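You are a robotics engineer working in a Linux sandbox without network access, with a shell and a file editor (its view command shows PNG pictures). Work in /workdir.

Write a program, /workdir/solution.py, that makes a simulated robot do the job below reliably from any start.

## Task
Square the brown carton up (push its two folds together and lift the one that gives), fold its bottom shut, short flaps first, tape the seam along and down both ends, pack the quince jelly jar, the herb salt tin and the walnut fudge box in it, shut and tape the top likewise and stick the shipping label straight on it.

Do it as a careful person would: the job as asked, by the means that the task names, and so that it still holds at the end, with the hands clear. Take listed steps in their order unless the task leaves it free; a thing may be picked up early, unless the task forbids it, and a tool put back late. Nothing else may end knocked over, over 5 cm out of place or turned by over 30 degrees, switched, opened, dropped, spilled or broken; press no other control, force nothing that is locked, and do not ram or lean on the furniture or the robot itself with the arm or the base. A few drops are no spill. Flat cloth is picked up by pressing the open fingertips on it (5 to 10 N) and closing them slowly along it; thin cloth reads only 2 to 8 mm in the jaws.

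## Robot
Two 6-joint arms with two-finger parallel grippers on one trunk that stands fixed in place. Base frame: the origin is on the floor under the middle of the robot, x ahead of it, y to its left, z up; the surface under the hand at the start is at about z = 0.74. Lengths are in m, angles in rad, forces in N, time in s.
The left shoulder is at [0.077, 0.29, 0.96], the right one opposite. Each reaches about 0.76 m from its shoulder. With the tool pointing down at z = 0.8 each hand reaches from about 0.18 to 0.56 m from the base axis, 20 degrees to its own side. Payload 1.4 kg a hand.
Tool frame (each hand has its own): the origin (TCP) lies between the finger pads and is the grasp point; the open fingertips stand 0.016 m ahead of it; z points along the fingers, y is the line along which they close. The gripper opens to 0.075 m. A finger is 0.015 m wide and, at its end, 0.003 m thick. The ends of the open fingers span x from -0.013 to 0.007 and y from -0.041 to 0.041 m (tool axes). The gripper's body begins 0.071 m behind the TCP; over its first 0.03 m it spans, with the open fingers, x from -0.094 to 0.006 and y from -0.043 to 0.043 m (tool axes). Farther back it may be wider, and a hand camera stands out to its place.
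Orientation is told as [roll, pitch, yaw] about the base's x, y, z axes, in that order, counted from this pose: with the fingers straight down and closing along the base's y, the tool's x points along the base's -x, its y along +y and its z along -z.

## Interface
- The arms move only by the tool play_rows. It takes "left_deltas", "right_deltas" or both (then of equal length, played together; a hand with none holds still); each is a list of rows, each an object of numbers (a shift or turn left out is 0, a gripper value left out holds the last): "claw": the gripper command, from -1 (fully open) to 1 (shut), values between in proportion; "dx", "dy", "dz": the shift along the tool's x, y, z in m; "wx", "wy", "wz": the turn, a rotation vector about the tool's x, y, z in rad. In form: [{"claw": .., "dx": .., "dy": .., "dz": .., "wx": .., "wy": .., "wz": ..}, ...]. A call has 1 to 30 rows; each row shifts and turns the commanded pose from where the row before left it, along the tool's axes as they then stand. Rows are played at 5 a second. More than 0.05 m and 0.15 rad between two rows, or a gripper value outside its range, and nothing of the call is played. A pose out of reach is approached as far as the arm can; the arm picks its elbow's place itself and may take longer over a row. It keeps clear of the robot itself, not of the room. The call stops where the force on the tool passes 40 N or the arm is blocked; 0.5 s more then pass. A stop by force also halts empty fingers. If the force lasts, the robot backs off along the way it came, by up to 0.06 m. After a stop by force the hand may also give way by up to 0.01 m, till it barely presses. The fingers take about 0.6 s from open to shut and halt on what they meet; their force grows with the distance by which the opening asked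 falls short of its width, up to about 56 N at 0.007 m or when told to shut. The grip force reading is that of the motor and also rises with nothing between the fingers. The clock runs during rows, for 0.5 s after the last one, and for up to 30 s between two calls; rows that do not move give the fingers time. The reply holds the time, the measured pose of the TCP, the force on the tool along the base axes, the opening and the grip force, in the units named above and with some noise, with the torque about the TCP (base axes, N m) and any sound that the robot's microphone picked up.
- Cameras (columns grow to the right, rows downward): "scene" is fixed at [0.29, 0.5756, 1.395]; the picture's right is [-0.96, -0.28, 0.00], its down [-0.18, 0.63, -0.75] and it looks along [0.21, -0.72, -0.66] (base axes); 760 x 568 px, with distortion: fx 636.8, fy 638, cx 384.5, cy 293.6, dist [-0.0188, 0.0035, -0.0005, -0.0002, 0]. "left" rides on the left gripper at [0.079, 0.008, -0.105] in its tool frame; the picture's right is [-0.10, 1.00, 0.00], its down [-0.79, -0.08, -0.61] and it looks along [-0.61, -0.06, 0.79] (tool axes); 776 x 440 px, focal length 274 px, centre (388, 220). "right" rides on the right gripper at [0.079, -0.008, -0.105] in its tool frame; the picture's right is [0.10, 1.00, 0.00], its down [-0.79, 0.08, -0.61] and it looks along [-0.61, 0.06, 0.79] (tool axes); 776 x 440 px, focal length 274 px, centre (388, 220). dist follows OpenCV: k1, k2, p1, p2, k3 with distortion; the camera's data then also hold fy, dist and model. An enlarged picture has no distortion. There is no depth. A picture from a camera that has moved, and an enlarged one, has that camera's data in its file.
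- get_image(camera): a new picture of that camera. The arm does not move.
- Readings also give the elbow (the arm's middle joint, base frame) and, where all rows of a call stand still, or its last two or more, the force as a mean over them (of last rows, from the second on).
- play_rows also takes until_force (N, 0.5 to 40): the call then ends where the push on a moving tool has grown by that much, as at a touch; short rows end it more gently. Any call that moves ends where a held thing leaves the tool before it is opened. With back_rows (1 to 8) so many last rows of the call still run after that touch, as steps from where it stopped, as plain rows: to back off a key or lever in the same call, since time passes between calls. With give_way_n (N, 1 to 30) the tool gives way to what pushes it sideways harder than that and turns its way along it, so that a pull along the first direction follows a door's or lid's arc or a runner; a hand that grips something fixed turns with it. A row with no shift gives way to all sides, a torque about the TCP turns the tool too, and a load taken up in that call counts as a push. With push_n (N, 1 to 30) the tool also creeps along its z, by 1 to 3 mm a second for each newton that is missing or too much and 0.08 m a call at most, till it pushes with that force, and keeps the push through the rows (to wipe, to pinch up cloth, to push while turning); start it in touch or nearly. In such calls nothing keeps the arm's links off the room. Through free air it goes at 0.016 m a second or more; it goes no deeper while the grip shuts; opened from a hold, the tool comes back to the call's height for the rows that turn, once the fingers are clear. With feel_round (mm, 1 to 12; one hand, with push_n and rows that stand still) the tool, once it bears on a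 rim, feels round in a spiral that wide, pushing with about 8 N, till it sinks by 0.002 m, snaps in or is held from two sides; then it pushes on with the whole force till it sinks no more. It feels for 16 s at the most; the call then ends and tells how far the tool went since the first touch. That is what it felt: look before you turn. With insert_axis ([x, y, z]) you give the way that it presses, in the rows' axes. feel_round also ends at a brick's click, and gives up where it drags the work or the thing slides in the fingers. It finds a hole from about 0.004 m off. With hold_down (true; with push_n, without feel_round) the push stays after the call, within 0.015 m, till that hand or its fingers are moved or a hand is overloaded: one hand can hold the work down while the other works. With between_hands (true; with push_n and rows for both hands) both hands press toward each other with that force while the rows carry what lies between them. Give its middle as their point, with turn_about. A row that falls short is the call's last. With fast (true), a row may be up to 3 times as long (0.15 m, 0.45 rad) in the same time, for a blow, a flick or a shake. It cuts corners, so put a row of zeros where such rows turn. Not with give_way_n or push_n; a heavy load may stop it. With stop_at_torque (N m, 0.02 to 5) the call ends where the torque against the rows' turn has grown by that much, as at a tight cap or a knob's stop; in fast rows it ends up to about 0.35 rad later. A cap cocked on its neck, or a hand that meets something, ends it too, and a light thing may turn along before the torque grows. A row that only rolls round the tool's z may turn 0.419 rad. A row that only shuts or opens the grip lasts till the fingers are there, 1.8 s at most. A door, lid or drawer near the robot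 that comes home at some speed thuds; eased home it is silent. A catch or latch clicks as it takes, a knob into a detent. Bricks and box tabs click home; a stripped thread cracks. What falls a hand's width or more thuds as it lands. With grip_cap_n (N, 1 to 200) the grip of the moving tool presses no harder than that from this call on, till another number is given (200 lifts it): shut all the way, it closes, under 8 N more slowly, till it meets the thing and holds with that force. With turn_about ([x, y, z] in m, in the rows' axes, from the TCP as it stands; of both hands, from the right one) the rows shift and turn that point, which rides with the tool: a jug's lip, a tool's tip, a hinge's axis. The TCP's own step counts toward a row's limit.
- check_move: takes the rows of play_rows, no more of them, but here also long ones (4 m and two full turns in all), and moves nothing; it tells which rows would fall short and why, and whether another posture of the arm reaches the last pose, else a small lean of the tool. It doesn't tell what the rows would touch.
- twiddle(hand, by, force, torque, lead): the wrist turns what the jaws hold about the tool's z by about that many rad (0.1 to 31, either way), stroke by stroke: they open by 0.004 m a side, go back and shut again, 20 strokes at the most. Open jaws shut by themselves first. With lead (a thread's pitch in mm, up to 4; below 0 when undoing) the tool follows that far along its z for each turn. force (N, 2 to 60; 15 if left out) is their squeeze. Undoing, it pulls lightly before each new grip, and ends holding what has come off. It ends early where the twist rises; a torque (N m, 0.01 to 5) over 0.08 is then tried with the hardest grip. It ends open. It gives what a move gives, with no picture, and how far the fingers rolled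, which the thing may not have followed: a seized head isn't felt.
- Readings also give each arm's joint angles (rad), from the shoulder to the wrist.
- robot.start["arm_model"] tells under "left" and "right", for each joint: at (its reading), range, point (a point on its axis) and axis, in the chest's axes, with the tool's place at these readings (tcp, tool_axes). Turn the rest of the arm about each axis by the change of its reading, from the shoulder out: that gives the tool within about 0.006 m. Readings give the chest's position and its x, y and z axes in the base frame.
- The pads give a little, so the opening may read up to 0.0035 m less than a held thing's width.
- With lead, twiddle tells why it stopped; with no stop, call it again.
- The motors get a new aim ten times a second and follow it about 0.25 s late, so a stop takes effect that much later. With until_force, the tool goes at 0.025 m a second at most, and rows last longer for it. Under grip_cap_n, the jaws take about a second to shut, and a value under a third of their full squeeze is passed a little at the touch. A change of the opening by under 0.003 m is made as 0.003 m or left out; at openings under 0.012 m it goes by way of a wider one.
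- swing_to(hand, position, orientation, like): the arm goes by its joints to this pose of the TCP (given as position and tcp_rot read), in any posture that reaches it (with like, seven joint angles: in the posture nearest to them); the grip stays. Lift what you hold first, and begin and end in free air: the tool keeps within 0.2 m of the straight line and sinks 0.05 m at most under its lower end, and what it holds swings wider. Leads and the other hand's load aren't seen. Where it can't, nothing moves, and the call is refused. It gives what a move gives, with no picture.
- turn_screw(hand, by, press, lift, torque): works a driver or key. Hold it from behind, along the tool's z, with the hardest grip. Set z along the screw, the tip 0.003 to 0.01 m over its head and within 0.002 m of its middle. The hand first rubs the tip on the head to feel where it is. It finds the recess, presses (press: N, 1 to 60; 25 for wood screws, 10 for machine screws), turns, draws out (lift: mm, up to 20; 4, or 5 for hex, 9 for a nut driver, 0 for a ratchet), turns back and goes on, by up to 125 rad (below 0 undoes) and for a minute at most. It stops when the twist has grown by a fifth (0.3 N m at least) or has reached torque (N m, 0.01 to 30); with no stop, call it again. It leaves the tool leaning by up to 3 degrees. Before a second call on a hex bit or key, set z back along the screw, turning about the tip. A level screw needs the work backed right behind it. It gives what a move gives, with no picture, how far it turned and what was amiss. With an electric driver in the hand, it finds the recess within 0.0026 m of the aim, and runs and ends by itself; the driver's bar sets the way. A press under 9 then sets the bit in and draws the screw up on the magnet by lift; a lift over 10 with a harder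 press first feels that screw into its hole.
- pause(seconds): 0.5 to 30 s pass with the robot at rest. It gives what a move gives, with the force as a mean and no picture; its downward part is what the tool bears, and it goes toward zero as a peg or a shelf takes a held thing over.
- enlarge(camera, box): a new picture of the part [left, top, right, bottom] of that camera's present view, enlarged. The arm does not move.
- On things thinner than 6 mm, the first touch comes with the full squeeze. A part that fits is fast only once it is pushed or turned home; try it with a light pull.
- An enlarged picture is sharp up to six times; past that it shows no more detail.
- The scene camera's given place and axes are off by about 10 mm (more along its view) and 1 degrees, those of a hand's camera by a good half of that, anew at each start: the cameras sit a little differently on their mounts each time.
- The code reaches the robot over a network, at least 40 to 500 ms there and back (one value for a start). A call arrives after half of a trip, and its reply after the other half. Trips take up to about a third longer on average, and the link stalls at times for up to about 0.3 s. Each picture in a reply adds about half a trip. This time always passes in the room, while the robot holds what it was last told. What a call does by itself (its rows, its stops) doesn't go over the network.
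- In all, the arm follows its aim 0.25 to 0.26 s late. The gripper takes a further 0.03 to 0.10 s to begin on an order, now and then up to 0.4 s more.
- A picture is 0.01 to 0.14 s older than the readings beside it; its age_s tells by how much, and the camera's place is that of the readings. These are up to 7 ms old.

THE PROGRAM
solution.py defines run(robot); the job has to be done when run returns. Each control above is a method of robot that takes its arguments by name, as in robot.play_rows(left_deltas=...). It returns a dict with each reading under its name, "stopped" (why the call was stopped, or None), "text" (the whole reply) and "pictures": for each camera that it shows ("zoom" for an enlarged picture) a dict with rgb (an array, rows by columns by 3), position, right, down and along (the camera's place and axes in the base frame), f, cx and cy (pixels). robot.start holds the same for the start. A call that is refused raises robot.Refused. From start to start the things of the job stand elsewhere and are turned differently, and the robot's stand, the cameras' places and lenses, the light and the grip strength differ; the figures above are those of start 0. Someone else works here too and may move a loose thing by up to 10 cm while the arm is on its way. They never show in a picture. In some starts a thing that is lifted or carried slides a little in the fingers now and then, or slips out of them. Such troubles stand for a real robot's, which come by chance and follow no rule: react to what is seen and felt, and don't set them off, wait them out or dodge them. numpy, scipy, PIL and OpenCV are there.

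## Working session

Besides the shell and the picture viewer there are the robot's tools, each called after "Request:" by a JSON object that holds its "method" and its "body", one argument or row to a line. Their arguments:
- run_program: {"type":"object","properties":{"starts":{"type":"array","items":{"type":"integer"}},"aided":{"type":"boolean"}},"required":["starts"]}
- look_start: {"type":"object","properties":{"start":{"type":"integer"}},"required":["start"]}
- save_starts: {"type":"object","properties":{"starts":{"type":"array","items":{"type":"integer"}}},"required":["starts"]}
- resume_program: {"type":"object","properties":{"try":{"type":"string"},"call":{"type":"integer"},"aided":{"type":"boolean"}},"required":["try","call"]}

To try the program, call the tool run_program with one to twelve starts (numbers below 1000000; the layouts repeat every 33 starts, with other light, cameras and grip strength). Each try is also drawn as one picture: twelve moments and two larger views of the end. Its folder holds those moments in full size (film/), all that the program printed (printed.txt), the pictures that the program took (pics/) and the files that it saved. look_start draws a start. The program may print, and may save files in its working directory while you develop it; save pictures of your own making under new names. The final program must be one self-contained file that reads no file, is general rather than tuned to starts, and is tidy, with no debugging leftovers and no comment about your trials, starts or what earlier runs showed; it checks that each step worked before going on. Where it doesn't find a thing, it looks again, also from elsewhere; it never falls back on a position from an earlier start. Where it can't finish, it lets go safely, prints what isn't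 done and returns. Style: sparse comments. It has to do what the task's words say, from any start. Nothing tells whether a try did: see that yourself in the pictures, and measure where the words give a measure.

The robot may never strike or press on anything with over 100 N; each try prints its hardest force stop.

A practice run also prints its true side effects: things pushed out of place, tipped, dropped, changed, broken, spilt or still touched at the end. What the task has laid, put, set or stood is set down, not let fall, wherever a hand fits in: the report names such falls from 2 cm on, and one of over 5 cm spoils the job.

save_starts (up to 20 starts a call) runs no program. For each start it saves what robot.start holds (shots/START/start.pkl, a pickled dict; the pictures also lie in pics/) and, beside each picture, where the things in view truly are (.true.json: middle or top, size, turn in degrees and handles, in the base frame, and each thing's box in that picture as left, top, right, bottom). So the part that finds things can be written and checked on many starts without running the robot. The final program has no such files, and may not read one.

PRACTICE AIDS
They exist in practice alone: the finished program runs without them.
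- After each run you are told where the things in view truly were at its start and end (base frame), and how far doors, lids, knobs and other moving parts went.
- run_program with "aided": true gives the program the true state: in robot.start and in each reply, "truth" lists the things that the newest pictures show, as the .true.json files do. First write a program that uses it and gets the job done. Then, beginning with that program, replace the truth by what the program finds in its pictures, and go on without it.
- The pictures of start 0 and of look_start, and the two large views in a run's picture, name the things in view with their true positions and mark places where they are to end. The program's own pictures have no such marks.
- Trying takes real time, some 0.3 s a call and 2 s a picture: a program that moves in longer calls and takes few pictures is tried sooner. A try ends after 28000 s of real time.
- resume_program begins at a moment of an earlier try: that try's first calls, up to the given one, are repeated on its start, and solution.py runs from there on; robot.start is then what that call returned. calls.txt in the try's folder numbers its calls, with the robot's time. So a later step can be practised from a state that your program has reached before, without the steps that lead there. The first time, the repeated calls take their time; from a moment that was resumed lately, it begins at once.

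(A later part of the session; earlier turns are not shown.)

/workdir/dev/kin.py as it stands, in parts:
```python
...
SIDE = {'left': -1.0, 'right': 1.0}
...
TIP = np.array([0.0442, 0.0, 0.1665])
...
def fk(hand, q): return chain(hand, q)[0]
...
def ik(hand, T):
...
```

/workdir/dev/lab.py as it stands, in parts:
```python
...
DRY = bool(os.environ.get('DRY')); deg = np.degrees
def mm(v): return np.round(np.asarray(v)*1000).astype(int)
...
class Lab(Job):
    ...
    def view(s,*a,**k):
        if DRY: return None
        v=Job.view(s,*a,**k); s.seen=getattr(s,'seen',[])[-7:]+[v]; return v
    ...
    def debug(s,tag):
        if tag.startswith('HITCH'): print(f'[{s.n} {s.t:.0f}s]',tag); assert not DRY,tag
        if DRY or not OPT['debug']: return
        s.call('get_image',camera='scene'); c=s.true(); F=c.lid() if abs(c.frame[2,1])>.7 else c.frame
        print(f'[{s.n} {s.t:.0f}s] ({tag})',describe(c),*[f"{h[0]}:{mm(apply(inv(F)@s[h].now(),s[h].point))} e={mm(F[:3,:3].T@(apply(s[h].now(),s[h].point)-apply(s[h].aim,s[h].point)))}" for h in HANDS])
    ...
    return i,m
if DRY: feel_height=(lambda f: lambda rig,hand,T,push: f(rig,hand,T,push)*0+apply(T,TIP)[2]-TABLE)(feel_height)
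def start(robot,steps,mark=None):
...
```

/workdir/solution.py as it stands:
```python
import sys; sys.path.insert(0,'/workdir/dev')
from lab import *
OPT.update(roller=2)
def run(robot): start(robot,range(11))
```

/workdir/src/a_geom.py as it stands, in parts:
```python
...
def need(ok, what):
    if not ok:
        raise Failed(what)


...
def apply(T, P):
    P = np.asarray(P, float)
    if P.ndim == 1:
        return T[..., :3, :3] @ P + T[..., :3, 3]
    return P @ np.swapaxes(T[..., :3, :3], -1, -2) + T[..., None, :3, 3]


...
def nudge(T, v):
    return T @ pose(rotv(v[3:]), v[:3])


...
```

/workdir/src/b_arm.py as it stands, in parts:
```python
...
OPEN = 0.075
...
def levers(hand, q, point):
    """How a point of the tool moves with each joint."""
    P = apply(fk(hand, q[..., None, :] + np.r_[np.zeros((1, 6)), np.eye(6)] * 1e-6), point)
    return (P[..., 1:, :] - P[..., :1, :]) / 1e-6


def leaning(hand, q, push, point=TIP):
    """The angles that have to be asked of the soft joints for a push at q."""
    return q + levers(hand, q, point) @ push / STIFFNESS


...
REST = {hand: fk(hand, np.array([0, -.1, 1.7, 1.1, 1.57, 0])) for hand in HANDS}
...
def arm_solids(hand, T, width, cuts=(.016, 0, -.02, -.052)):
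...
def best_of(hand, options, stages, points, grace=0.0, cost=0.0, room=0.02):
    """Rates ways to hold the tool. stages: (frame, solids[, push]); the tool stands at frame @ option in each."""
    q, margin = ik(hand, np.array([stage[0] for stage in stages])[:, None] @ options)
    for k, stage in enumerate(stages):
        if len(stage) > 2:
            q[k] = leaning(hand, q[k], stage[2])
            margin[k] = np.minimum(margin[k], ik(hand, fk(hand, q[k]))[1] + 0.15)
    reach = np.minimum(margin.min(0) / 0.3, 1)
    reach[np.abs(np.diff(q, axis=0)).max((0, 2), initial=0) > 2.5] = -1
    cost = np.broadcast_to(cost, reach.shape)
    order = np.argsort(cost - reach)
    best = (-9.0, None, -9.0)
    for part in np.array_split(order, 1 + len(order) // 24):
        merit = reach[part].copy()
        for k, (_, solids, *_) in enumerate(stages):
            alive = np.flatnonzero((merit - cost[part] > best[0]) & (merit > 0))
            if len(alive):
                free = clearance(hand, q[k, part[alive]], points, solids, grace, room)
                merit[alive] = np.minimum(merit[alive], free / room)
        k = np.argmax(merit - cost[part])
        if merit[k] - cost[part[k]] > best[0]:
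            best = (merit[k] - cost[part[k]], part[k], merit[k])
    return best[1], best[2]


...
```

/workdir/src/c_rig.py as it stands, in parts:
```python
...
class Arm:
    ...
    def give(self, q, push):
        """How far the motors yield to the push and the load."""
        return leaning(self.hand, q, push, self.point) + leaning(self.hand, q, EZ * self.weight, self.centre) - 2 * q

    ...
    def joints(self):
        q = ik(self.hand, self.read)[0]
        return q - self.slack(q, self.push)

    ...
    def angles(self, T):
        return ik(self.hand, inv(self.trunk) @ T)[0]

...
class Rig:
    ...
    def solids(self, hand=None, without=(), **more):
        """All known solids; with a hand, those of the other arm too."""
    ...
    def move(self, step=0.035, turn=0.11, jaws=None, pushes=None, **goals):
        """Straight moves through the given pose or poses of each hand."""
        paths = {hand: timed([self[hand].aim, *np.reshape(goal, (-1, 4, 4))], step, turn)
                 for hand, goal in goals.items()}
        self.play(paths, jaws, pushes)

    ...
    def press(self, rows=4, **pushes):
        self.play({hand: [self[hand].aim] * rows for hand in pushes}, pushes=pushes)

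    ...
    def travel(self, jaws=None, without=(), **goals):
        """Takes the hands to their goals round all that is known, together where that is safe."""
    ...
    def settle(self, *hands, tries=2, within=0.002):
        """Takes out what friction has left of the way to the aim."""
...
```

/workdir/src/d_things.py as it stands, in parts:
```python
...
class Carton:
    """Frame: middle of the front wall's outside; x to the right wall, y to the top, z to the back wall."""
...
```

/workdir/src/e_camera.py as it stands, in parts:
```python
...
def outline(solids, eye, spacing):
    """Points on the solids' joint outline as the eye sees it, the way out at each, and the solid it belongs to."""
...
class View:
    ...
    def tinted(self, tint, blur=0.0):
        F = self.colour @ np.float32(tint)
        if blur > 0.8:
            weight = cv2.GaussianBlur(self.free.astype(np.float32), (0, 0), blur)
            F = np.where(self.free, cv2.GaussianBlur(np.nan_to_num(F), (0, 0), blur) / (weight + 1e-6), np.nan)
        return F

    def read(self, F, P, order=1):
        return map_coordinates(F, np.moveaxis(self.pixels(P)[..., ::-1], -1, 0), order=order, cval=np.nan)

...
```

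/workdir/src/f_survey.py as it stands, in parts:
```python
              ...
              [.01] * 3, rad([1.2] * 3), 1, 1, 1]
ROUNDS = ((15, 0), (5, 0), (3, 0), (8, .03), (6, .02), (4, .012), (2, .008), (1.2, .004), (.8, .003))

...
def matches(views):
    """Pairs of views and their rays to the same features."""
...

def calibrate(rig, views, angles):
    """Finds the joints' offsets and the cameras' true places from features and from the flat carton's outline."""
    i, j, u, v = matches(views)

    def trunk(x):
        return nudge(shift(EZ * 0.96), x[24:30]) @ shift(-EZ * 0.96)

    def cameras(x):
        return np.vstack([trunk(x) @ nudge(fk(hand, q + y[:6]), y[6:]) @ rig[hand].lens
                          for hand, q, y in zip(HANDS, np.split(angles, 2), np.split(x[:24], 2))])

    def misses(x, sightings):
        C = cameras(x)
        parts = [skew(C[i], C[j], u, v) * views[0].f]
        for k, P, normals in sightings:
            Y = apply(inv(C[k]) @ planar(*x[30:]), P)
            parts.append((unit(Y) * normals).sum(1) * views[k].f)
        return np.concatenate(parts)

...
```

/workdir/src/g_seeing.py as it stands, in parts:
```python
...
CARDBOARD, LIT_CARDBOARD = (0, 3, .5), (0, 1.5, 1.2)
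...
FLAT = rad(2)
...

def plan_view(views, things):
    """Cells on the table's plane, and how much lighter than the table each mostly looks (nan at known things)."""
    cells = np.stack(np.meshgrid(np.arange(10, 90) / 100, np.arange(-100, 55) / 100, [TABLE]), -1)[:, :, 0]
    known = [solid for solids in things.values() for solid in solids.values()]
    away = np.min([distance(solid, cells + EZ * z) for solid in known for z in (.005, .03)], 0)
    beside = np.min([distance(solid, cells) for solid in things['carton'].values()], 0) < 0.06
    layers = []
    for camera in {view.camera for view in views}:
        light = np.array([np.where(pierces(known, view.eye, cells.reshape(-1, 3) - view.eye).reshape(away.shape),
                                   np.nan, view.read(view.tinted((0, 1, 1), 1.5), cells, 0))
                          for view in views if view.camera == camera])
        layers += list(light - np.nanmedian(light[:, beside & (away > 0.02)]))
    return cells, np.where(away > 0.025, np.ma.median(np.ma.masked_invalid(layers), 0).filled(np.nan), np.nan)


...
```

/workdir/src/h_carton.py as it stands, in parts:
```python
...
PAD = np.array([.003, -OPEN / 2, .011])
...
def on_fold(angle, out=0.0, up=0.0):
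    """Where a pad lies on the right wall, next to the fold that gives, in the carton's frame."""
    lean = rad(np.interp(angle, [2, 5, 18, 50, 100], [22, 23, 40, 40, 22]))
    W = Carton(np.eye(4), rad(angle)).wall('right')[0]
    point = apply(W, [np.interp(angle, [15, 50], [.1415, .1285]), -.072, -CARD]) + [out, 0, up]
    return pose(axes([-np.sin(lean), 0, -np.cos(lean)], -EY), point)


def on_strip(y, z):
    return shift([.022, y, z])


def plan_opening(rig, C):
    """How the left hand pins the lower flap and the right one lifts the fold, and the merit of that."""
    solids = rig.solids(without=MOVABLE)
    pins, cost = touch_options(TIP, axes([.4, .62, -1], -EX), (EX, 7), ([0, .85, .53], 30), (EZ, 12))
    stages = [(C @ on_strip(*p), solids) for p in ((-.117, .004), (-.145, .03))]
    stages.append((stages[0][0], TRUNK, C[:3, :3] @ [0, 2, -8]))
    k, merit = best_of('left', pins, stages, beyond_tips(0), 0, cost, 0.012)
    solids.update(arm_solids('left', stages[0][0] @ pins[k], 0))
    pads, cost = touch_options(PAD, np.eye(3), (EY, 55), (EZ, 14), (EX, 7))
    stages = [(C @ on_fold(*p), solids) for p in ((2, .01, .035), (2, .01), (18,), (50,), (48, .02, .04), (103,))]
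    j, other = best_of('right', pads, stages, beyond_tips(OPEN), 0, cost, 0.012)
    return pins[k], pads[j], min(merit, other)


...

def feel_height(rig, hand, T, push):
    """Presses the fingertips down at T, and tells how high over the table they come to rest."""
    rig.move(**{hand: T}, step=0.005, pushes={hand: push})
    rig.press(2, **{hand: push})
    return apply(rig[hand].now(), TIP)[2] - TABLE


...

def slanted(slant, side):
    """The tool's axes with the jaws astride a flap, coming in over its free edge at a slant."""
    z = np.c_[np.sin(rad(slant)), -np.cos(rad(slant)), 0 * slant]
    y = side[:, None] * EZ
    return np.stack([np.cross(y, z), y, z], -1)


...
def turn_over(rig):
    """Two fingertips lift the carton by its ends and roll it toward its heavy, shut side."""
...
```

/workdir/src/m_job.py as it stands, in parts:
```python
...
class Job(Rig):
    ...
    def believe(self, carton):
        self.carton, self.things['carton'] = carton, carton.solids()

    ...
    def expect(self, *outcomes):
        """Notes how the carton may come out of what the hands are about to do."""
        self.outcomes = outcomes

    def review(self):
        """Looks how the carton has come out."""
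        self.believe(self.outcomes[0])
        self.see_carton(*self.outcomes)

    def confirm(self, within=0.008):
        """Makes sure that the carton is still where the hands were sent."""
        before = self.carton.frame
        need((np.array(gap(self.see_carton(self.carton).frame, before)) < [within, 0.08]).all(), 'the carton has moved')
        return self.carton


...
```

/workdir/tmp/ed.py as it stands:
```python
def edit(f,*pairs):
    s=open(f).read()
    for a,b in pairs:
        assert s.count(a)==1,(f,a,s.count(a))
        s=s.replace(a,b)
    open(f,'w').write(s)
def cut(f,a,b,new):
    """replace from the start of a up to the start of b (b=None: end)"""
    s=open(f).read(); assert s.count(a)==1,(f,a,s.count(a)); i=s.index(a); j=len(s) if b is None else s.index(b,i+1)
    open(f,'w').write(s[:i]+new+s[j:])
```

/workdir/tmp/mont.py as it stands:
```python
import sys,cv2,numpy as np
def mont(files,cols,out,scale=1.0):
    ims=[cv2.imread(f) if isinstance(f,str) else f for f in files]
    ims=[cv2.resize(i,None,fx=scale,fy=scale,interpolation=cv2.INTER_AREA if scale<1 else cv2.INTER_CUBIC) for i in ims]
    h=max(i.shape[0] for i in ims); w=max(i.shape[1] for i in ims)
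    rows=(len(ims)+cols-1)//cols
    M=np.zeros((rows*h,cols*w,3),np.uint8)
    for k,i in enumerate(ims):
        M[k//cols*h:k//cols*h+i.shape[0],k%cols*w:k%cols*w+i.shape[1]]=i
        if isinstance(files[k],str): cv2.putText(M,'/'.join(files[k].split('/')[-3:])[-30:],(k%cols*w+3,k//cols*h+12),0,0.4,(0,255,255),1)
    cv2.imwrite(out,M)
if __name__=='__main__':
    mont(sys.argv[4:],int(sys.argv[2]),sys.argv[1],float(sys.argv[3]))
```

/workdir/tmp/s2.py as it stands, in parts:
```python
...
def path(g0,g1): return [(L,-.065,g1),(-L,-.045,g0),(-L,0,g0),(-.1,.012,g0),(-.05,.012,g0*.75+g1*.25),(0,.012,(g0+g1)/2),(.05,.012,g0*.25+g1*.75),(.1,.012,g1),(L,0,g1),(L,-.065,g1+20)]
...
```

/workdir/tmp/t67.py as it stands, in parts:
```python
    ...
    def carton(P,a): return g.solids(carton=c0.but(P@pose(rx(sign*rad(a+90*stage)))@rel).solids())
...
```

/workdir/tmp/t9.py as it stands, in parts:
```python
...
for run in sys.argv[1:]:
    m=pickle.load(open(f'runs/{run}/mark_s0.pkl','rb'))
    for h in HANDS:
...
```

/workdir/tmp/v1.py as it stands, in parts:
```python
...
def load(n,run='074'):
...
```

```bash
cd /workdir; cat tmp/dry.sh; cat dev/dry.py | head -70; cat > tmp/t10.py <<'E'
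import sys; sys.path.insert(0,'/workdir/dev')
from lab import *
m=pickle.load(open('runs/076_start7/mark_s4.pkl','rb'))
g=Lab.__new__(Lab); g.__dict__.update(m)
class Stop(Exception): pass
def tr(**k):
    lid=g.carton.lid()
    for h in HANDS:
        T=k[h]; q=ik(h,T)[0]; J=levers(h,q,TIP); C=J.T@np.diag(1/STIFFNESS)@J; R=lid[:3,:3]
        print(h,'q',q.round(2),'z',(R.T@T[:3,2]).round(2),'x',(R.T@T[:3,0]).round(2)); print((R.T@C@R*1000).round(1))
        f=R[:,0]*SIDE[h]*7; ql=leaning(h,q,f); print(' dq',(ql-q).round(3),'dp',mm(R.T@(apply(fk(h,ql),TIP)-apply(T,TIP))))
    raise Stop
g.travel=tr
try: turn_over(g)
except Stop: pass
E
python tmp/t10.py; python tmp/mont.py tmp/m.png 3 0.75 runs/076_start7/pics/{831,833,835,837,856,881}_scene.png
```

```text
#!/bin/bash
cd /workdir; timeout 550 python3 dev/dry.py ${1:-3} 2>&1 | cut -c1-${3:-250} | tail -${2:-60}
"""dry run: python3 dev/dry.py START  (kinematic dummy, blank pictures)"""
import sys,os,json,pickle,runpy; sys.path.insert(0,'/workdir/dev')
from kin import *
class Dummy:
    class Refused(Exception): pass
    def __init__(s,n):
        s.start=pickle.load(open(f'/workdir/shots/{n}/start.pkl','rb')); T={}
        for c in ['scene','left','right']:
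            for t in json.load(open(f'/workdir/shots/{n}/pics/000_{c}.true.json'))['things']: T[t['name']]=t
        s.start['truth']=list(T.values()); s.n=n
        s.T={h:pose(rpy(s.start[h+'_tcp_rot']),s.start[h+'_position']) for h in SIDE}; s.t=0; s.w={h:.075 for h in SIDE}
        s.X={}
        for h in SIDE:
            p=s.start['pictures'][h]; s.X[h]=inv(s.T[h])@pose(np.c_[p['right'],p['down'],p['along']],p['position'])
    def reply(s):
        r=dict(stopped=None,text='',time=round(s.t,1),pictures={})
        for h in SIDE:
            r[h+'_position']=list(s.T[h][:3,3]); r[h+'_tcp_rot']=list(Rotation.from_matrix(s.T[h][:3,:3]@DOWN).as_euler('xyz'))
            r[h+'_force']=[0,0,0]; r[h+'_moment']=[0,0,0]; r[h+'_width']=s.w[h]; r[h+'_grip_force']=0
        return r
    def play_rows(s,left_deltas=None,right_deltas=None,**k):
        for h,rows in (('left',left_deltas),('right',right_deltas)):
            for r in rows or []:
                v=np.array([r.get(k,0) for k in ('dx','dy','dz','wx','wy','wz')]); s.T[h]=s.T[h]@pose(rotv(v[3:]),v[:3])
                if 'claw' in r: s.w[h]=round((1-r['claw'])*.0375,4)
        s.t+=.7+.2*len(left_deltas or right_deltas); return s.reply()
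    def swing_to(s,hand,position,orientation): s.T[hand]=pose(rpy(orientation),position); s.t+=2; return s.reply()
    def check_move(s,**k): return dict(text='',stopped=None)
    def pause(s,seconds): s.t+=seconds; return s.reply()
    def get_image(s,camera):
        p=dict(s.start['pictures'][camera])
        if camera in SIDE:
            C=s.T[camera]@s.X[camera]; p.update(position=C[:3,3],right=C[:3,0],down=C[:3,1],along=C[:3,2])
        return dict(stopped=None,text='',pictures={camera:p})
    def enlarge(s,camera,box): return dict(stopped=None,text='',pictures={'zoom':s.get_image(camera)['pictures'][camera]})
if __name__=='__main__':
    os.makedirs('/tmp/dry',exist_ok=True); os.chdir('/tmp/dry'); os.environ['DRY']='1'
    d=Dummy(int(sys.argv[1])); runpy.run_path('/workdir/solution.py')['run'](d); print('dry ok',d.t)
  low r turn_over: m=0.42 z=[ 0.33  0.93 -0.16]
left q [ 1.09  0.49  2.01 -0.04  1.83 -1.5 ] z [-0.66 -0.01 -0.75] x [-0.16 -0.97  0.15]
[[ 4.7 -1.1 -4.7]
 [-1.1  6.7  0.6]
 [-4.7  0.6  7. ]]
 dq [-0.009 -0.009 -0.028 -0.121  0.005 -0.024] dp [-31   7  35]
right q [-0.29  1.19  1.18  0.48  0.17  0.79] z [ 0.35 -0.92 -0.16] x [0.85 0.24 0.47]
[[ 3.  -1.  -0.2]
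 [-1.   1.8 -0.1]
 [-0.2 -0.1  6.4]]
 dq [ 0.031  0.009  0.017  0.05  -0.034 -0.013] dp [21 -6 -1]
```

View /workdir/tmp/m.png

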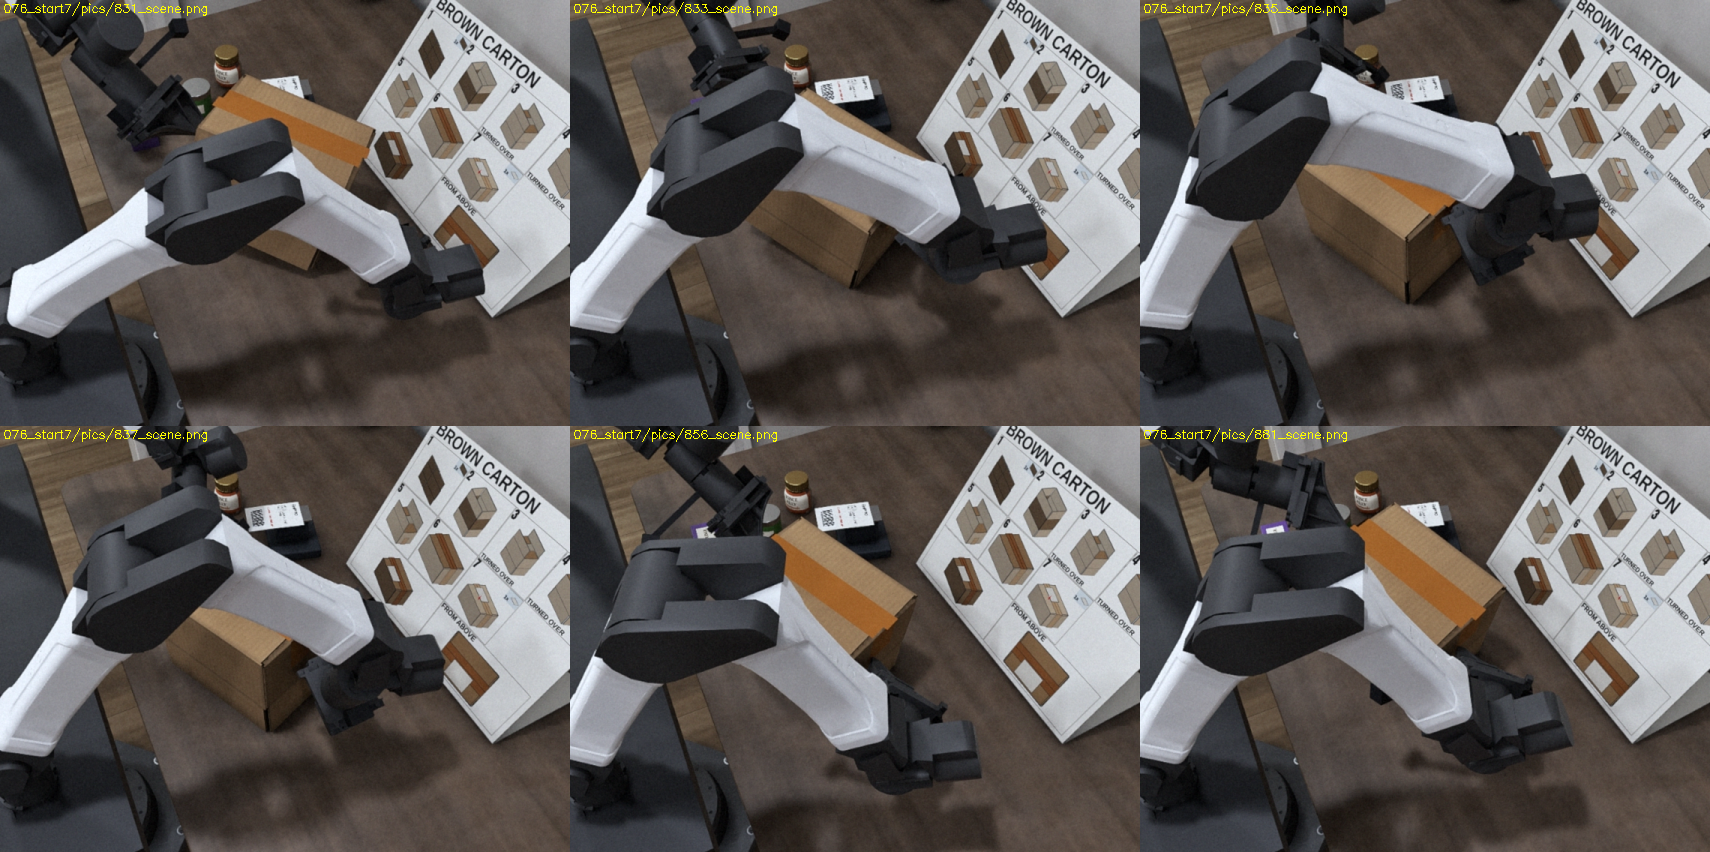

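```bash
cd /workdir; cat tmp/ed.py; python - <<'E'
import sys; sys.path.insert(0,'tmp')
from ed import *
edit('src/f_survey.py',
('''def calibrate(rig, views, angles):
    """Finds the joints' offsets and the cameras' true places from features and from the flat carton's outline."""
    i, j, u, v = matches(views)
''','''def fingertips(views, lens):
    """The pixels of the two open fingertips, which are dark in all views of a hand."""
    light = np.percentile([cv2.cvtColor(view.rgb, cv2.COLOR_RGB2GRAY) for view in views], 80, axis=0)
    pixels = []
    for Y in apply(inv(lens), FINGER_ENDS):
        left, top = (Y[:2] / Y[2] * views[0].f + views[0].centre - 50).astype(int)
        patch = light[top:top + 110, left:left + 100]
        blobs = cv2.connectedComponents(np.uint8(patch < np.percentile(patch, [5, 70]).mean()))[1]
        rows, columns = np.nonzero(blobs == 1 + np.bincount(blobs[-1], minlength=2)[1:].argmax())
        pixels.append([left + columns[rows < rows.min() + 2].mean(), top + rows.min() - 0.5])
    return np.array(pixels)


def calibrate(rig, views, angles):
    """Finds the joints' offsets and the cameras' true places from features, fingertips and the flat carton."""
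    i, j, u, v = matches(views)
    tips = [fingertips([view for view in views if view.camera == hand], rig[hand].lens) for hand in HANDS]
'''),
('''        for k, P, normals in sightings:
            Y = apply(inv(C[k])''','''        for hand, y, pixels in zip(HANDS, np.split(x[:24], 2), tips):
            Y = apply(inv(nudge(np.eye(4), y[6:]) @ rig[hand].lens), FINGER_ENDS)
            parts += [(Y[:, :2] / Y[:, 2:] * views[0].f + views[0].centre - pixels).ravel()] * 6
        for k, P, normals in sightings:
            Y = apply(inv(C[k])'''),
('''ROUNDS = ''','''FINGER_ENDS = np.array([[-.002, -.0386, .016], [-.002, .0386, .016]])
ROUNDS = '''))
edit('src/g_seeing.py',
('''def plan_view(''','''def short_of_flap(view, C, tip):
    """How far the flat carton's upper flap begins beyond a fingertip, along the carton's y."""
    eye, tip = apply(inv(C), [view.eye, tip])
    level = eye + (tip - eye) * (eye[2] - 0.0095) / (eye[2] - tip[2])
    offsets = np.arange(-100, 101) / 4000
    P = apply(C, level + np.stack(np.meshgrid(np.arange(-.04, -.009, .002), offsets, [0]), -1)[:, :, 0])
    light, tan = (np.ma.masked_invalid(view.read(view.tinted(tint), P)).mean(1).filled(np.nan)
                  for tint in ((0, 0, 1), CARDBOARD))
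    line = np.minimum(np.roll(light, 8), np.roll(light, -8)) - light
    score = line + np.roll(line, 30) + np.roll(tan, 18) - np.roll(tan, 42)
    return offsets[45 + np.nan_to_num(score[45:-10], nan=-9).argmax()]


def plan_view('''))
E
cat > tmp/t8.py <<'E'
import sys; sys.path.insert(0,'/workdir/dev')
from lab import *
out=[]; run=sys.argv[1]
m=pickle.load(open(f'runs/{run}/mark_s0.pkl','rb')); a=m['arms']['left']
for f in sys.argv[2:]:
    views,g,r,t=pickle.load(open(f'runs/{run}/fit_{f}.pkl','rb'))
    v=[v for v in views if v.camera=='left'][0]; tip=apply(v.T@inv(a.mount@a.lens),[-.002,0,.016])
    d=short_of_flap(v,t.frame,tip); eye,p=apply(inv(t.frame),[v.eye,tip]); lv=eye+(p-eye)*(eye[2]-.0095)/(eye[2]-p[2])
    c=v.pixels(tip); k=3
    x0,y0=int(c[0])-60,int(c[1])-75
    im=cv2.resize(v.rgb[y0:y0+100,x0:x0+120],None,fx=k,fy=k,interpolation=cv2.INTER_CUBIC)
    im=(255*(im/255.)**.6).astype(np.uint8).copy()
    for p in [c]+[v.pixels(apply(t.frame,lv+[x,d,0])) for x in np.arange(-.04,-.009,.005)]: cv2.circle(im,tuple(int(a) for a in (p-[x0,y0]+.5)*k),2,(0,255,0),-1)
    cv2.putText(im,f'{f} {d*1000:.1f}',(5,20),0,.7,(255,255,255),2); out.append(im)
while len(out)%4: out.append(0*im)
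cv2.imwrite('tmp/m.png',np.vstack([np.hstack(out[i:i+4]) for i in range(0,len(out),4)])[...,::-1])
E
python tmp/t8.py 076_start7 090 128 151 189 264 324 445 490 513 543 468 407
```

```text
def edit(f,*pairs):
    s=open(f).read()
    for a,b in pairs:
        assert s.count(a)==1,(f,a,s.count(a))
        s=s.replace(a,b)
    open(f,'w').write(s)
def cut(f,a,b,new):
    """replace from the start of a up to the start of b (b=None: end)"""
    s=open(f).read(); assert s.count(a)==1,(f,a,s.count(a)); i=s.index(a); j=len(s) if b is None else s.index(b,i+1)
    open(f,'w').write(s[:i]+new+s[j:])
```

View /workdir/tmp/m.png

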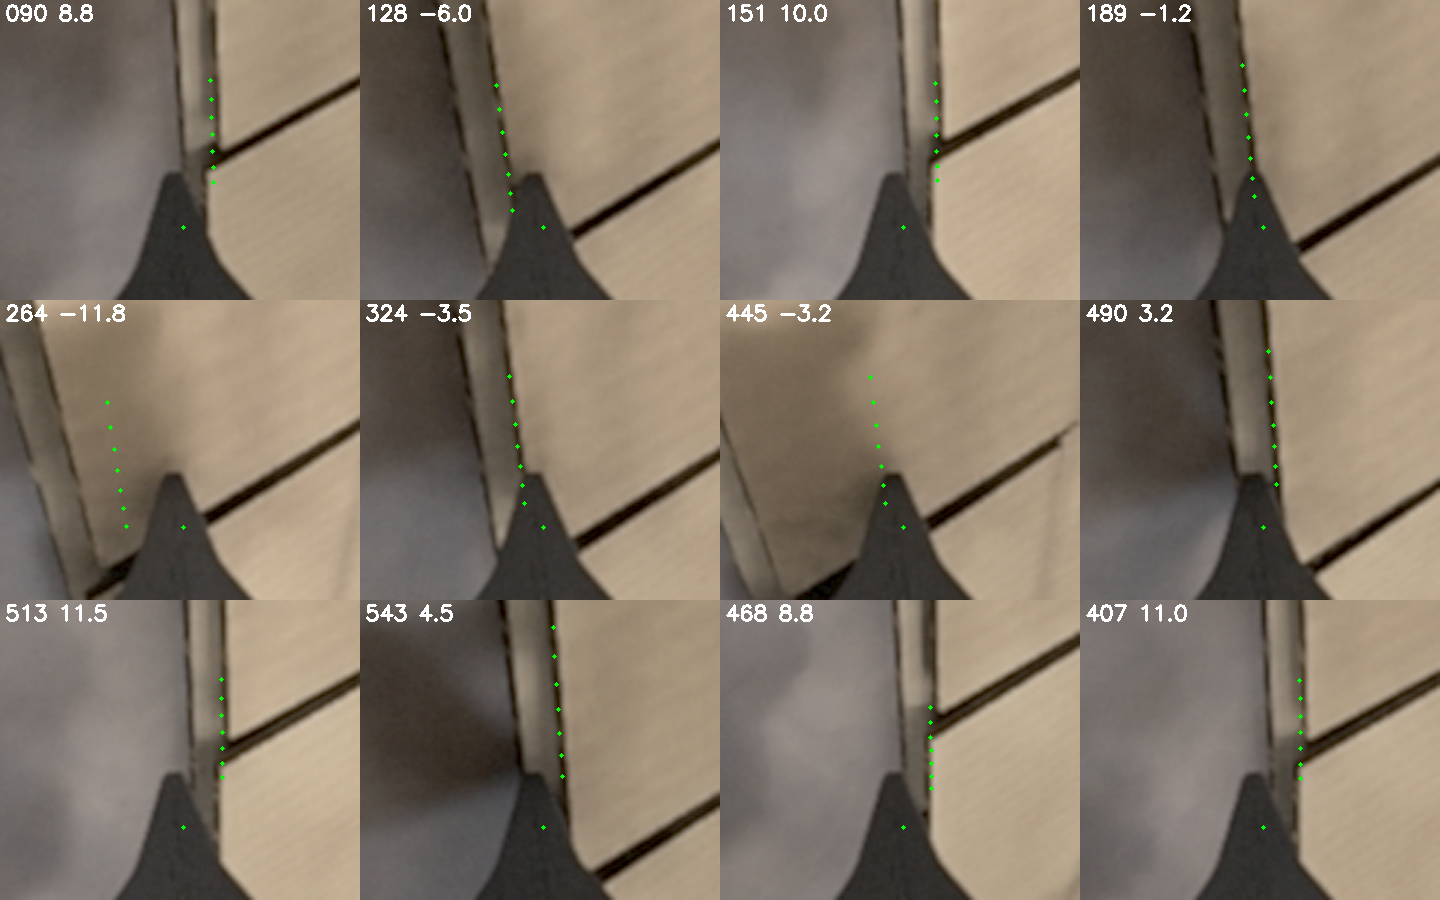

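```bash
cd /workdir
python - <<'E'
import sys; sys.path.insert(0,'tmp')
from ed import *
edit('src/f_survey.py',('[[-.002, -.0386, .016], [-.002, .0386, .016]]','[[.007, -.0386, .016], [.007, .0386, .016]]'))
edit('src/g_seeing.py',('np.arange(-100, 101) / 4000','np.arange(-160, 141) / 4000'))
cut('src/h_carton.py','def feel_height(','def slanted(','''def pin_flap(rig, C, pin):
    """Sets the left fingertips on the strip of the lower flap that the upper one leaves bare."""
    y = -.124
    for _ in range(6):
        rig.move(left=C @ on_strip(y - .008, .02) @ pin, pushes={'left': 0 * EZ}, step=.015)
        rig.move(left=C @ on_strip(y, .004) @ pin, step=.005)
        rig.press(left=C[:3, :3] @ [0, .7, -3])
        miss = short_of_flap(rig.view('left'), C, apply(rig['left'].now(), FINGER_ENDS.mean(0))) - 0.005
        rig.debug(f'pin {y:.4f} {miss:.4f}')
        if abs(miss) < 0.0016:
            break
        y += np.clip(miss, -.01, .01)
    need(abs(miss) < 0.0016, 'the lower flap cannot be pinned')
    rig.press(left=C[:3, :3] @ [0, 2, -8])


def open_up(rig):
    """Pins the lower flap, pushes the right fold toward the left one and lifts it till the walls give."""
    c = rig.carton
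    pin, pad, merit = plan_opening(rig, c.frame)
    need(merit > 0.1, 'the flat carton lies out of reach')
    rig['right'].point = PAD
    rig.travel(left=c.frame @ on_strip(-.145, .035) @ pin, right=c.frame @ on_fold(2, .01, .035) @ pad,
               jaws={'left': 0, 'right': OPEN})
    C = rig.confirm(0.015).frame
    pin_flap(rig, C, pin)
    rig.expect(Carton(C, rad(45)), Carton(C, FLAT), Carton(C, rad(22)))
    rig.move(right=C @ on_fold(2, .016, .015) @ pad, step=.01)
    rig.settle('right')
    rig.move(right=C @ on_fold(2, .014) @ pad, step=.01, pushes={'right': -EZ})
    rig.move(right=C @ on_fold(2, .002) @ pad, step=.005, pushes={'right': C[:3, :3] @ [-3, -.4, -1]})
    rig.debug('touch')
    rig.move(right=[C @ on_fold(t) @ pad for t in np.linspace(3, 20, 12)], step=.008, turn=.1,
             pushes={'right': C[:3, :3] @ [-4, -.4, 1]})
    rig.debug('20')
    rig.move(right=[C @ on_fold(t) @ pad for t in np.linspace(22, 103, 48)], step=.02, turn=.1,
             pushes={'right': C[:3, :3] @ [-1.5, -.4, 0]})
    rig.debug('opened')
    rig.move(right=[C @ on_fold(*p) @ pad for p in (*((t, .004) for t in np.linspace(95, 48, 7)), (48, .02, .05))],
             step=.025, pushes={'right': 0 * EZ})
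    rig.debug('eased')
    rig.press(left=0 * EZ)
    rig.move(left=C @ on_strip(-.155, .04) @ pin)
    rig.debug('unpinned')
    rig['right'].point = TIP
    rig.believe(rig.outcomes[0])
    rig.travel(left=REST['left'])
    rig.review()


''')
edit('src/h_carton.py',('np.interp(angle, [2, 5, 18, 50, 100], [22, 23, 40, 40, 22])','np.interp(angle, [50, 100], [40, 22])'),
('''    solids.update(arm_solids('left', stages[0][0] @ pins[k], 0))
''','''    if merit < 0.1:
        return None, None, merit
    solids.update(arm_solids('left', stages[0][0] @ pins[k], 0))
'''),
("((2, .01, .035), (2, .01), (18,)","((2, .01, .035), (2, .014), (18,)"))
edit('src/b_arm.py',('best = (-9.0, None, -9.0)','best = (-np.inf, 0, -9.0)'))
edit('dev/lab.py',("if DRY: feel_height=(lambda f: lambda rig,hand,T,push: f(rig,hand,T,push)*0+apply(T,TIP)[2]-TABLE)(feel_height)","if DRY: short_of_flap=lambda *a:.005"))
E
cat > solution.py <<'E'
import sys; sys.path.insert(0,'/workdir/dev')
from lab import *
def run(robot): start(robot,[0,1,lay_flat_open])
E
for s in 0 7; do bash tmp/dry.sh $s 12; done; cat tmp/dall.py
```

```text
dry ok 48.9
  CLOSE open_up 150 {'l:slab': 2}
dry ok 81.4
"""dry runs over layouts: python tmp/dall.py steps(comma) layouts..."""
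import sys,os; os.environ['DRY']='1'; os.environ['OMP_NUM_THREADS']='1'; os.environ['OPENBLAS_NUM_THREADS']='1'; sys.path.insert(0,'/workdir/dev')
import io,contextlib,multiprocessing,traceback
from dry import Dummy
from lab import *
import lab
OPT['quiet']=True
def spy(name,f):
    o=getattr(lab,name)
    def w(*a,**k):
        r=o(*a,**k); t=f(r,*a)
        if t: print(' ',t)
        return r
    setattr(lab,name,w)
spy('slide_flat',lambda r,g,D:f"slide{mm(D[:2,3]-g.c0[:2,3])}{deg(wrap(heading(D[:3,0])-heading(g.c0[:3,0]))):.0f}")
spy('flat_goal',lambda r,g:setattr(g,'c0',g.carton.frame))
spy('put_down',lambda r,g,h,G:f"{g.cur}{mm(G[:2,3])}"+(f"{deg(heading(G[:3,0])):.0f}" if g.cur=='gun' else '') if caller(3)!='lay_strip' and caller(3)!='return_gun' else 0)
def one(n):
    f=io.StringIO(); t=time.time(); d=Dummy(n)
    with contextlib.redirect_stdout(f):
        try: start(d,eval(sys.argv[1]))
        except Exception: print('EXC',traceback.format_exc()[-400:])
    L=[]
    for l in f.getvalue().split('\n'):
        l=l.strip().split(' z=')[0]
        if l and l not in L and not any(k in l for k in os.environ.get('SKIP','zzz').split(',')): L.append(l)
    return f'{n} ({time.time()-t:.0f}s,{d.t:.0f}s): '+'; '.join(L)
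with multiprocessing.Pool(2) as p:
    for r in p.imap(one,list(map(int,sys.argv[2:])) or range(33)): print(r[:420],flush=True)
```

```bash
cd /workdir; cat >> dev/lab.py <<'E'
def torques(g,F):
    for h in HANDS:
        a=g[h]; qc=ik(h,a.command)[0]; qr=ik(h,a.read)[0]; R=F[:3,:3].T
        print(f'     {h[0]} cmd-read',mm(qc-qr),'ff',mm(a.give(qr,a.push)),'lag',a.lag.round(1),'miss',mm(a.angles(a.aim)-a.joints()),'F',(R@g.r[h+'_force']).round(0))
E
cat > solution.py <<'E'
import sys; sys.path.insert(0,'/workdir/dev')
from lab import *
def diag(g):
    d=g.debug
    def dbg(tag): d(tag); torques(g,g.carton.lid())
    g.debug=dbg; t=g.together
    def tog(*a,**k):
        if g.debug==dbg and not hasattr(g,'once'): g.once=1; dbg('squeezed')
        t(*a,**k)
    g.together=tog
    turn_over(g)
def run(robot):
    if robot.start['time']>1: start(robot,[diag],'076_start7/mark_s4')
    else: start(robot,[0,1,lay_flat_open])
E
```

```text
(no output)
```

Request:
{"method": "run_program", "body": {
  "starts": [0,7],
  "aided": true
}}

```text
start 0: the program ran to its end; ended at 199 s after 102 calls; force stops 0; side effects: none; picture: runs/077_start0/film.png
truly, at the start (base frame, m): brown carton middle [0.514, -0.099, 0.742], turned -78.0 degrees; quince jelly jar middle [0.47, 0.096, 0.777], turned -117.0 degrees; brown carton inside top [0.468, -0.109, 0.816], turned -78.0 degrees; herb salt tin middle [0.494, 0.234, 0.77], turned -77.0 degrees; walnut fudge box middle [0.373, 0.19, 0.758], turned 99.0 degrees; shipping label middle [0.607, 0.147, 0.815], turned -79.0 degrees; brown carton left bottom flap middle [0.423, -0.085, 0.748], turned to 0.0 degrees (shut 90.0, open 0.0); brown carton front bottom flap middle [0.426, -0.118, 0.742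], turned to 0.0 degrees (shut 90.0, open 0.0); brown carton back bottom flap middle [0.457, -0.259, 0.751], turned to 0.0 degrees (shut 90.0, open 0.0); brown carton left wall middle [0.507, -0.067, 0.748], turned to 2.0 degrees (shut 90.0, open 0.0); brown carton back wall middle [0.545, -0.24, 0.751], turned to 178.0 degrees (shut 90.0, open 0.0); brown carton left top flap middle [0.592, -0.049, 0.748], turned to 0.0 degrees (shut 90.0, open 0.0); brown carton front top flap middle [0.602, -0.08, 0.742], turned to 0.0 degrees (shut 90.0, open 0.0); label stand middle [0.636, 0.152, 0.777], turned -79.0 degrees; brown carton back top flap middle [0.633, -0.221, 0.751], turned to 0.0 degrees (shut 90.0, open 0.0); red tape gun middle [0.503, -0.435, 0.769], turned 12.0 degrees
truly, at the end (base frame, m): brown carton middle [0.514, -0.099, 0.742], turned -78.0 degrees; quince jelly jar middle [0.47, 0.096, 0.777], turned -117.0 degrees; brown carton inside top [0.468, -0.109, 0.816], turned -78.0 degrees; herb salt tin middle [0.494, 0.234, 0.77], turned -77.0 degrees; walnut fudge box middle [0.373, 0.19, 0.758], turned 99.0 degrees; shipping label middle [0.607, 0.147, 0.815], turned -79.0 degrees; brown carton back bottom flap middle [0.457, -0.259, 0.751], turned to 0.0 degrees (shut 90.0, open 0.0); red tape gun middle [0.503, -0.435, 0.769], turned 12.0 degrees; brown carton back wall middle [0.545, -0.24, 0.751], turned to 178.0 degrees (shut 90.0, open 0.0); brown carton front bottom flap middle [0.426, -0.118, 0.742], turned to 0.0 degrees (shut 90.0, open 0.0); brown carton left bottom flap middle [0.423, -0.085, 0.748], turned to 0.0 degrees (shut 90.0, open 0.0); brown carton left wall middle [0.507, -0.067, 0.748], turned to 2.0 degrees (shut 90.0,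 open 0.0); brown carton back top flap middle [0.633, -0.221, 0.751], turned to 0.0 degrees (shut 90.0, open 0.0); label stand middle [0.636, 0.152, 0.777], turned -79.0 degrees; brown carton front top flap middle [0.602, -0.08, 0.742], turned to 0.0 degrees (shut 90.0, open 0.0); brown carton left top flap middle [0.592, -0.049, 0.748], turned to 0.0 degrees (shut 90.0, open 0.0)
truly, parts that move: brown carton left bottom flap turns from 90 (shut) to 0 (open) degrees: 0 at the start, 0 to 0 on the way, 0 at the end; brown carton front bottom flap turns from 90 (shut) to 0 (open) degrees: 0 at the start, 0 to 0 on the way, 0 at the end; brown carton back bottom flap turns from 90 (shut) to 0 (open) degrees: 0 at the start, 0 to 0 on the way, 0 at the end; brown carton left wall turns from 90 (shut) to 0 (open) degrees: 2 at the start, 2 to 2 on the way, 2 at the end; brown carton back wall turns from 90 (shut) to 0 (open) degrees: 178 at the start, 178 to 178 on the way, 178 at the end; brown carton left top flap turns from 90 (shut) to 0 (open) degrees: 0 at the start, 0 to 0 on the way, 0 at the end; brown carton front top flap turns from 90 (shut) to 0 (open) degrees: 0 at the start, 0 to 0 on the way, 0 at the end; brown carton back top flap turns from 90 (shut) to 0 (open) degrees: 0 at the start, 0 to 0 on the way, 0 at the end
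  cal 0.53 0.32 [ 0.4  2.1 -1.7  0.3 -2.1  0.7] [-1.9  0.7  0.6  0.8 -1.  -0.7] trunk [ 0  0 15 29 -1 -1] flat [ 532 -247] 100.0
  found box [-287  731] jar [-94 537] tin [-35 822] gun [ -72 -518] label [180 632] table [ 289 -725] 0.0 1.24 3
MARK s0 call 45
[45 88s] HITCH the flat carton lies out of reach
[46 88s] (HITCH the flat carton lies out of reach) [ 518 -176  746] yaw=101 up=-0.00 wall=2.0  l:[743 133 301] e=[0 0 0] r:[-162  320  264] e=[0 0 0]
[66 144s] persist [ 518 -176  746] yaw=101 up=-0.00 wall=2.0  | err=[ 3.8 -0.5 -0.4] rot=[-0.1 -0.   0.4] wall+0.0  slr:0.35/1.5 slrr:0.49/1.2 slrrl:0.41/1.2 slrrlr:0.43/1.1 
[66 144s] HITCH the flat carton lies out of reach
[67 144s] (HITCH the flat carton lies out of reach) [ 518 -176  746] yaw=101 up=-0.00 wall=2.0  l:[572  60 282] e=[ 3 -1  0] r:[-22 175 284] e=[-1  3  1]
[87 178s] persist [ 518 -176  746] yaw=101 up=-0.00 wall=2.0  | err=[ 3.  -0.8 -0.4] rot=[-0.1 -0.   0.3] wall+0.0  slr:0.37/1.5 slrr:0.49/1.2 slrrl:0.42/1.2 slrrlr:0.45/1.1 
[87 178s] HITCH the flat carton lies out of reach
[88 178s] (HITCH the flat carton lies out of reach) [ 518 -176  746] yaw=101 up=-0.00 wall=2.0  l:[574  61 280] e=[ 6  0 -2] r:[-23 174 284] e=[-2  2  1]
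[102 199s] persist [ 518 -176  746] yaw=101 up=0.00 wall=2.0  | err=[ 4.3 -1.  -0.3] rot=[-0.  -0.   0.7] wall+0.0  slr:0.37/1.5 slrr:0.50/1.2 
FAILED 1 the flat carton lies out of reach

start 7: the program ran to its end; ended at 266 s after 119 calls; force stops 0; side effects: none; picture: runs/077_start7/film.png
truly, at the start (base frame, m): brown carton middle [0.436, -0.164, 0.742], turned -112.0 degrees; quince jelly jar middle [0.376, 0.045, 0.777], turned -97.0 degrees; brown carton inside top [0.392, -0.147, 0.816], turned -112.0 degrees; herb salt tin middle [0.426, 0.15, 0.77], turned -55.0 degrees; walnut fudge box middle [0.309, 0.15, 0.758], turned 83.0 degrees; shipping label middle [0.548, 0.061, 0.815], turned -106.0 degrees; brown carton back bottom flap middle [0.299, -0.265, 0.751], turned to 0.0 degrees (shut 90.0, open 0.0); brown carton front bottom flap middle [0.353, -0.131, 0.742], turned to 0.0 degrees (shut 90.0, open 0.0); brown carton left bottom flap middle [0.368, -0.102, 0.748], turned to 0.0 degrees (shut 90.0, open 0.0); brown carton back wall middle [0.382, -0.299, 0.751], turned to 178.0 degrees (shut 90.0, open 0.0); brown carton right bottom flap middle [0.29, -0.297, 0.744], turned to -0.0 degrees (shut 90.0, open 0.0); brown carton left wall middle [0.448, -0.134, 0.748], turned to 2.0 degrees (shut 90.0, open 0.0); brown carton right wall middle [0.37, -0.329, 0.744], turned to 2.0 degrees (shut 90.0, open 0.0); brown carton back top flap middle [0.466, -0.332, 0.751], turned to 0.0 degrees (shut 90.0, open 0.0); brown carton front top flap middle [0.52, -0.198, 0.742], turned to 0.0 degrees (shut 90.0, open 0.0); brown carton left top flap middle [0.528, -0.166, 0.748], turned to 0.0 degrees (shut 90.0, open 0.0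)
truly, at the end (base frame, m): brown carton middle [0.466, -0.161, 0.742], turned -118.0 degrees; quince jelly jar middle [0.518, 0.204, 0.777], turned -56.0 degrees; brown carton inside top [0.424, -0.139, 0.816], turned -118.0 degrees; herb salt tin middle [0.426, 0.15, 0.77], turned -55.0 degrees; walnut fudge box middle [0.309, 0.15, 0.758], turned 83.0 degrees; shipping label middle [0.548, 0.061, 0.815], turned -106.0 degrees; brown carton back bottom flap middle [0.336, -0.215, 0.84], turned to 1.3 degrees (shut 90.0, open 0.0); brown carton right bottom flap middle [0.315, -0.263, 0.79], turned to 0.9 degrees (shut 90.0, open 0.0); brown carton back wall middle [0.415, -0.257, 0.841], turned to 138.8 degrees (shut 90.0, open 0.0); brown carton right wall middle [0.391, -0.303, 0.79], turned to 41.2 degrees (shut 90.0, open 0.0); brown carton back top flap middle [0.495, -0.3, 0.841], turned to 0.0 degrees (shut 90.0, open 0.0); brown carton right top flap middle [0.467, -0.343, 0.79], turned to -0.0 degrees (shut 90.0, open 0.0); brown carton front bottom flap middle [0.386, -0.119, 0.742], turned to -0.0 degrees (shut 90.0, open 0.0); brown carton left bottom flap middle [0.414, -0.075, 0.793], turned to -0.2 degrees (shut 90.0, open 0.0); brown carton left wall middle [0.49, -0.115, 0.793], turned to 41.2 degrees (shut 90.0, open 0.0); brown carton front top flap middle [0.546, -0.203, 0.742], turned to 0.0 degrees (shut 90.0, open 0.0)
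truly, parts that move: brown carton back bottom flap turns from 90 (shut) to 0 (open) degrees: 0 at the start, 0 to 1.3 on the way, 1.3 at the end; brown carton front bottom flap turns from 90 (shut) to 0 (open) degrees: 0 at the start, -0.6 to 0 on the way, -0 at the end; brown carton left bottom flap turns from 90 (shut) to 0 (open) degrees: 0 at the start, -0.2 to 0.1 on the way, -0.2 at the end; brown carton back wall turns from 90 (shut) to 0 (open) degrees: 178 at the start, 83.3 to 178 on the way, 138.8 at the end; brown carton right bottom flap turns from 90 (shut) to 0 (open) degrees: -0 at the start, -0 to 3 on the way, 0.9 at the end; brown carton left wall turns from 90 (shut) to 0 (open) degrees: 2 at the start, 2 to 96.7 on the way, 41.2 at the end; brown carton right wall turns from 90 (shut) to 0 (open) degrees: 2 at the start, 2 to 96.7 on the way, 41.2 at the end; brown carton back top flap turns from 90 (shut) to 0 (open) degrees: 0 at the start, 0 to 0 on the way, 0 at the end
  cal 0.57 0.29 [ 1.7  1.3 -1.7 -2.9  0.3  1.6] [-3.1  0.7  0.2  0.4 -2.9  2. ] trunk [  0   0   1  -9 -13   1] flat [ 437 -174] -114.0
  found box [ 2 -1] jar [ 2 -2] tin [ 1 -2] gun [-3  0] label [-2 -2] table [ 197 -827] -1.0 1.26 1
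MARK s0 call 45
[47 138s] pick_up gun at [ 444 -548] moved [ 1 -1] err [-2.7 -0.6] 0.0 tilt 0 1
[58 156s] put_down gun at [ 353 -663] moved [-7 -3] err [-4.2  0.3] 0.1 tilt 0 1
MARK s1 call 58
[60 169s] pick_up jar at [382  31] moved [-3 -4] err [-1.  -5.4] 0.0 tilt 0 1
[71 189s] put_down jar at [530 184] moved [0 4] err [-0.2 -7.7] -0.0 tilt 0 1
[75 196s] slide_flat? [ 408 -241  746] yaw=-114 up=-0.00 wall=2.0  | err=[-1.5 -2.4 -0.2] rot=[-0.1  0.  -0.4] wall+0.0  slr:0.72/1.1 
[85 212s] slide_flat [ 418 -240  746] yaw=-122 up=-0.00 wall=2.0  | err=[-2.3 -2.9 -0.2] rot=[-0.1 -0.  -0.4] wall+0.0  slr:0.62/1.2 
[89 217s] open_up? [ 418 -240  746] yaw=-122 up=-0.00 wall=2.0  | err=[-1.2 -1.2 -0.2] rot=[-0.1  0.  -0.5] wall+0.0  slr:0.58/1.1 
[94 225s] (pin -0.1240 0.0045) [ 418 -240  746] yaw=-122 up=0.00 wall=2.0  l:[  17 -124    0] e=[-5  0 -4] r:[271 -81  40] e=[11 -7  1]
[99 232s] (pin -0.1195 -0.0010) [ 418 -240  746] yaw=-122 up=0.00 wall=2.0  l:[  18 -119    3] e=[-4  0 -1] r:[271 -81  41] e=[11 -7  1]
[106 243s] (touch) [ 418 -241  746] yaw=-122 up=0.00 wall=2.0  l:[  17 -117    4] e=[-5  3  0] r:[255 -81  10] e=[ 6 -7  5]
[108 246s] (20) [ 427 -236  765] yaw=-120 up=-0.00 wall=17.1  l:[  18 -118    3] e=[-7  6  0] r:[249 -82  47] e=[7 2 0]
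[110 251s] (opened) [ 471 -164  815] yaw=-120 up=0.00 wall=96.7 rb=3 l:[  19 -119    4] e=[-10   7  -1] r:[ 97 -88 133] e=[ 8 -7  3]
[112 254s] (eased) [ 440 -219  792] yaw=-120 up=-0.00 wall=41.4  l:[  19 -119    3] e=[-10   7  -1] r:[230 -87 147] e=[6 0 0]
[115 258s] (unpinned) [ 440 -219  792] yaw=-120 up=-0.00 wall=41.2  l:[  23 -159   37] e=[-5  2 -2] r:[230 -88 149] e=[7 0 2]
[119 264s] open_up [ 440 -219  791] yaw=-120 up=-0.00 wall=41.2  | err=[-4.9  0.4 -1.5] rot=[-0.1 -0.   0.3] wall-1.3 bb+8 slr:0.72/1.8
```

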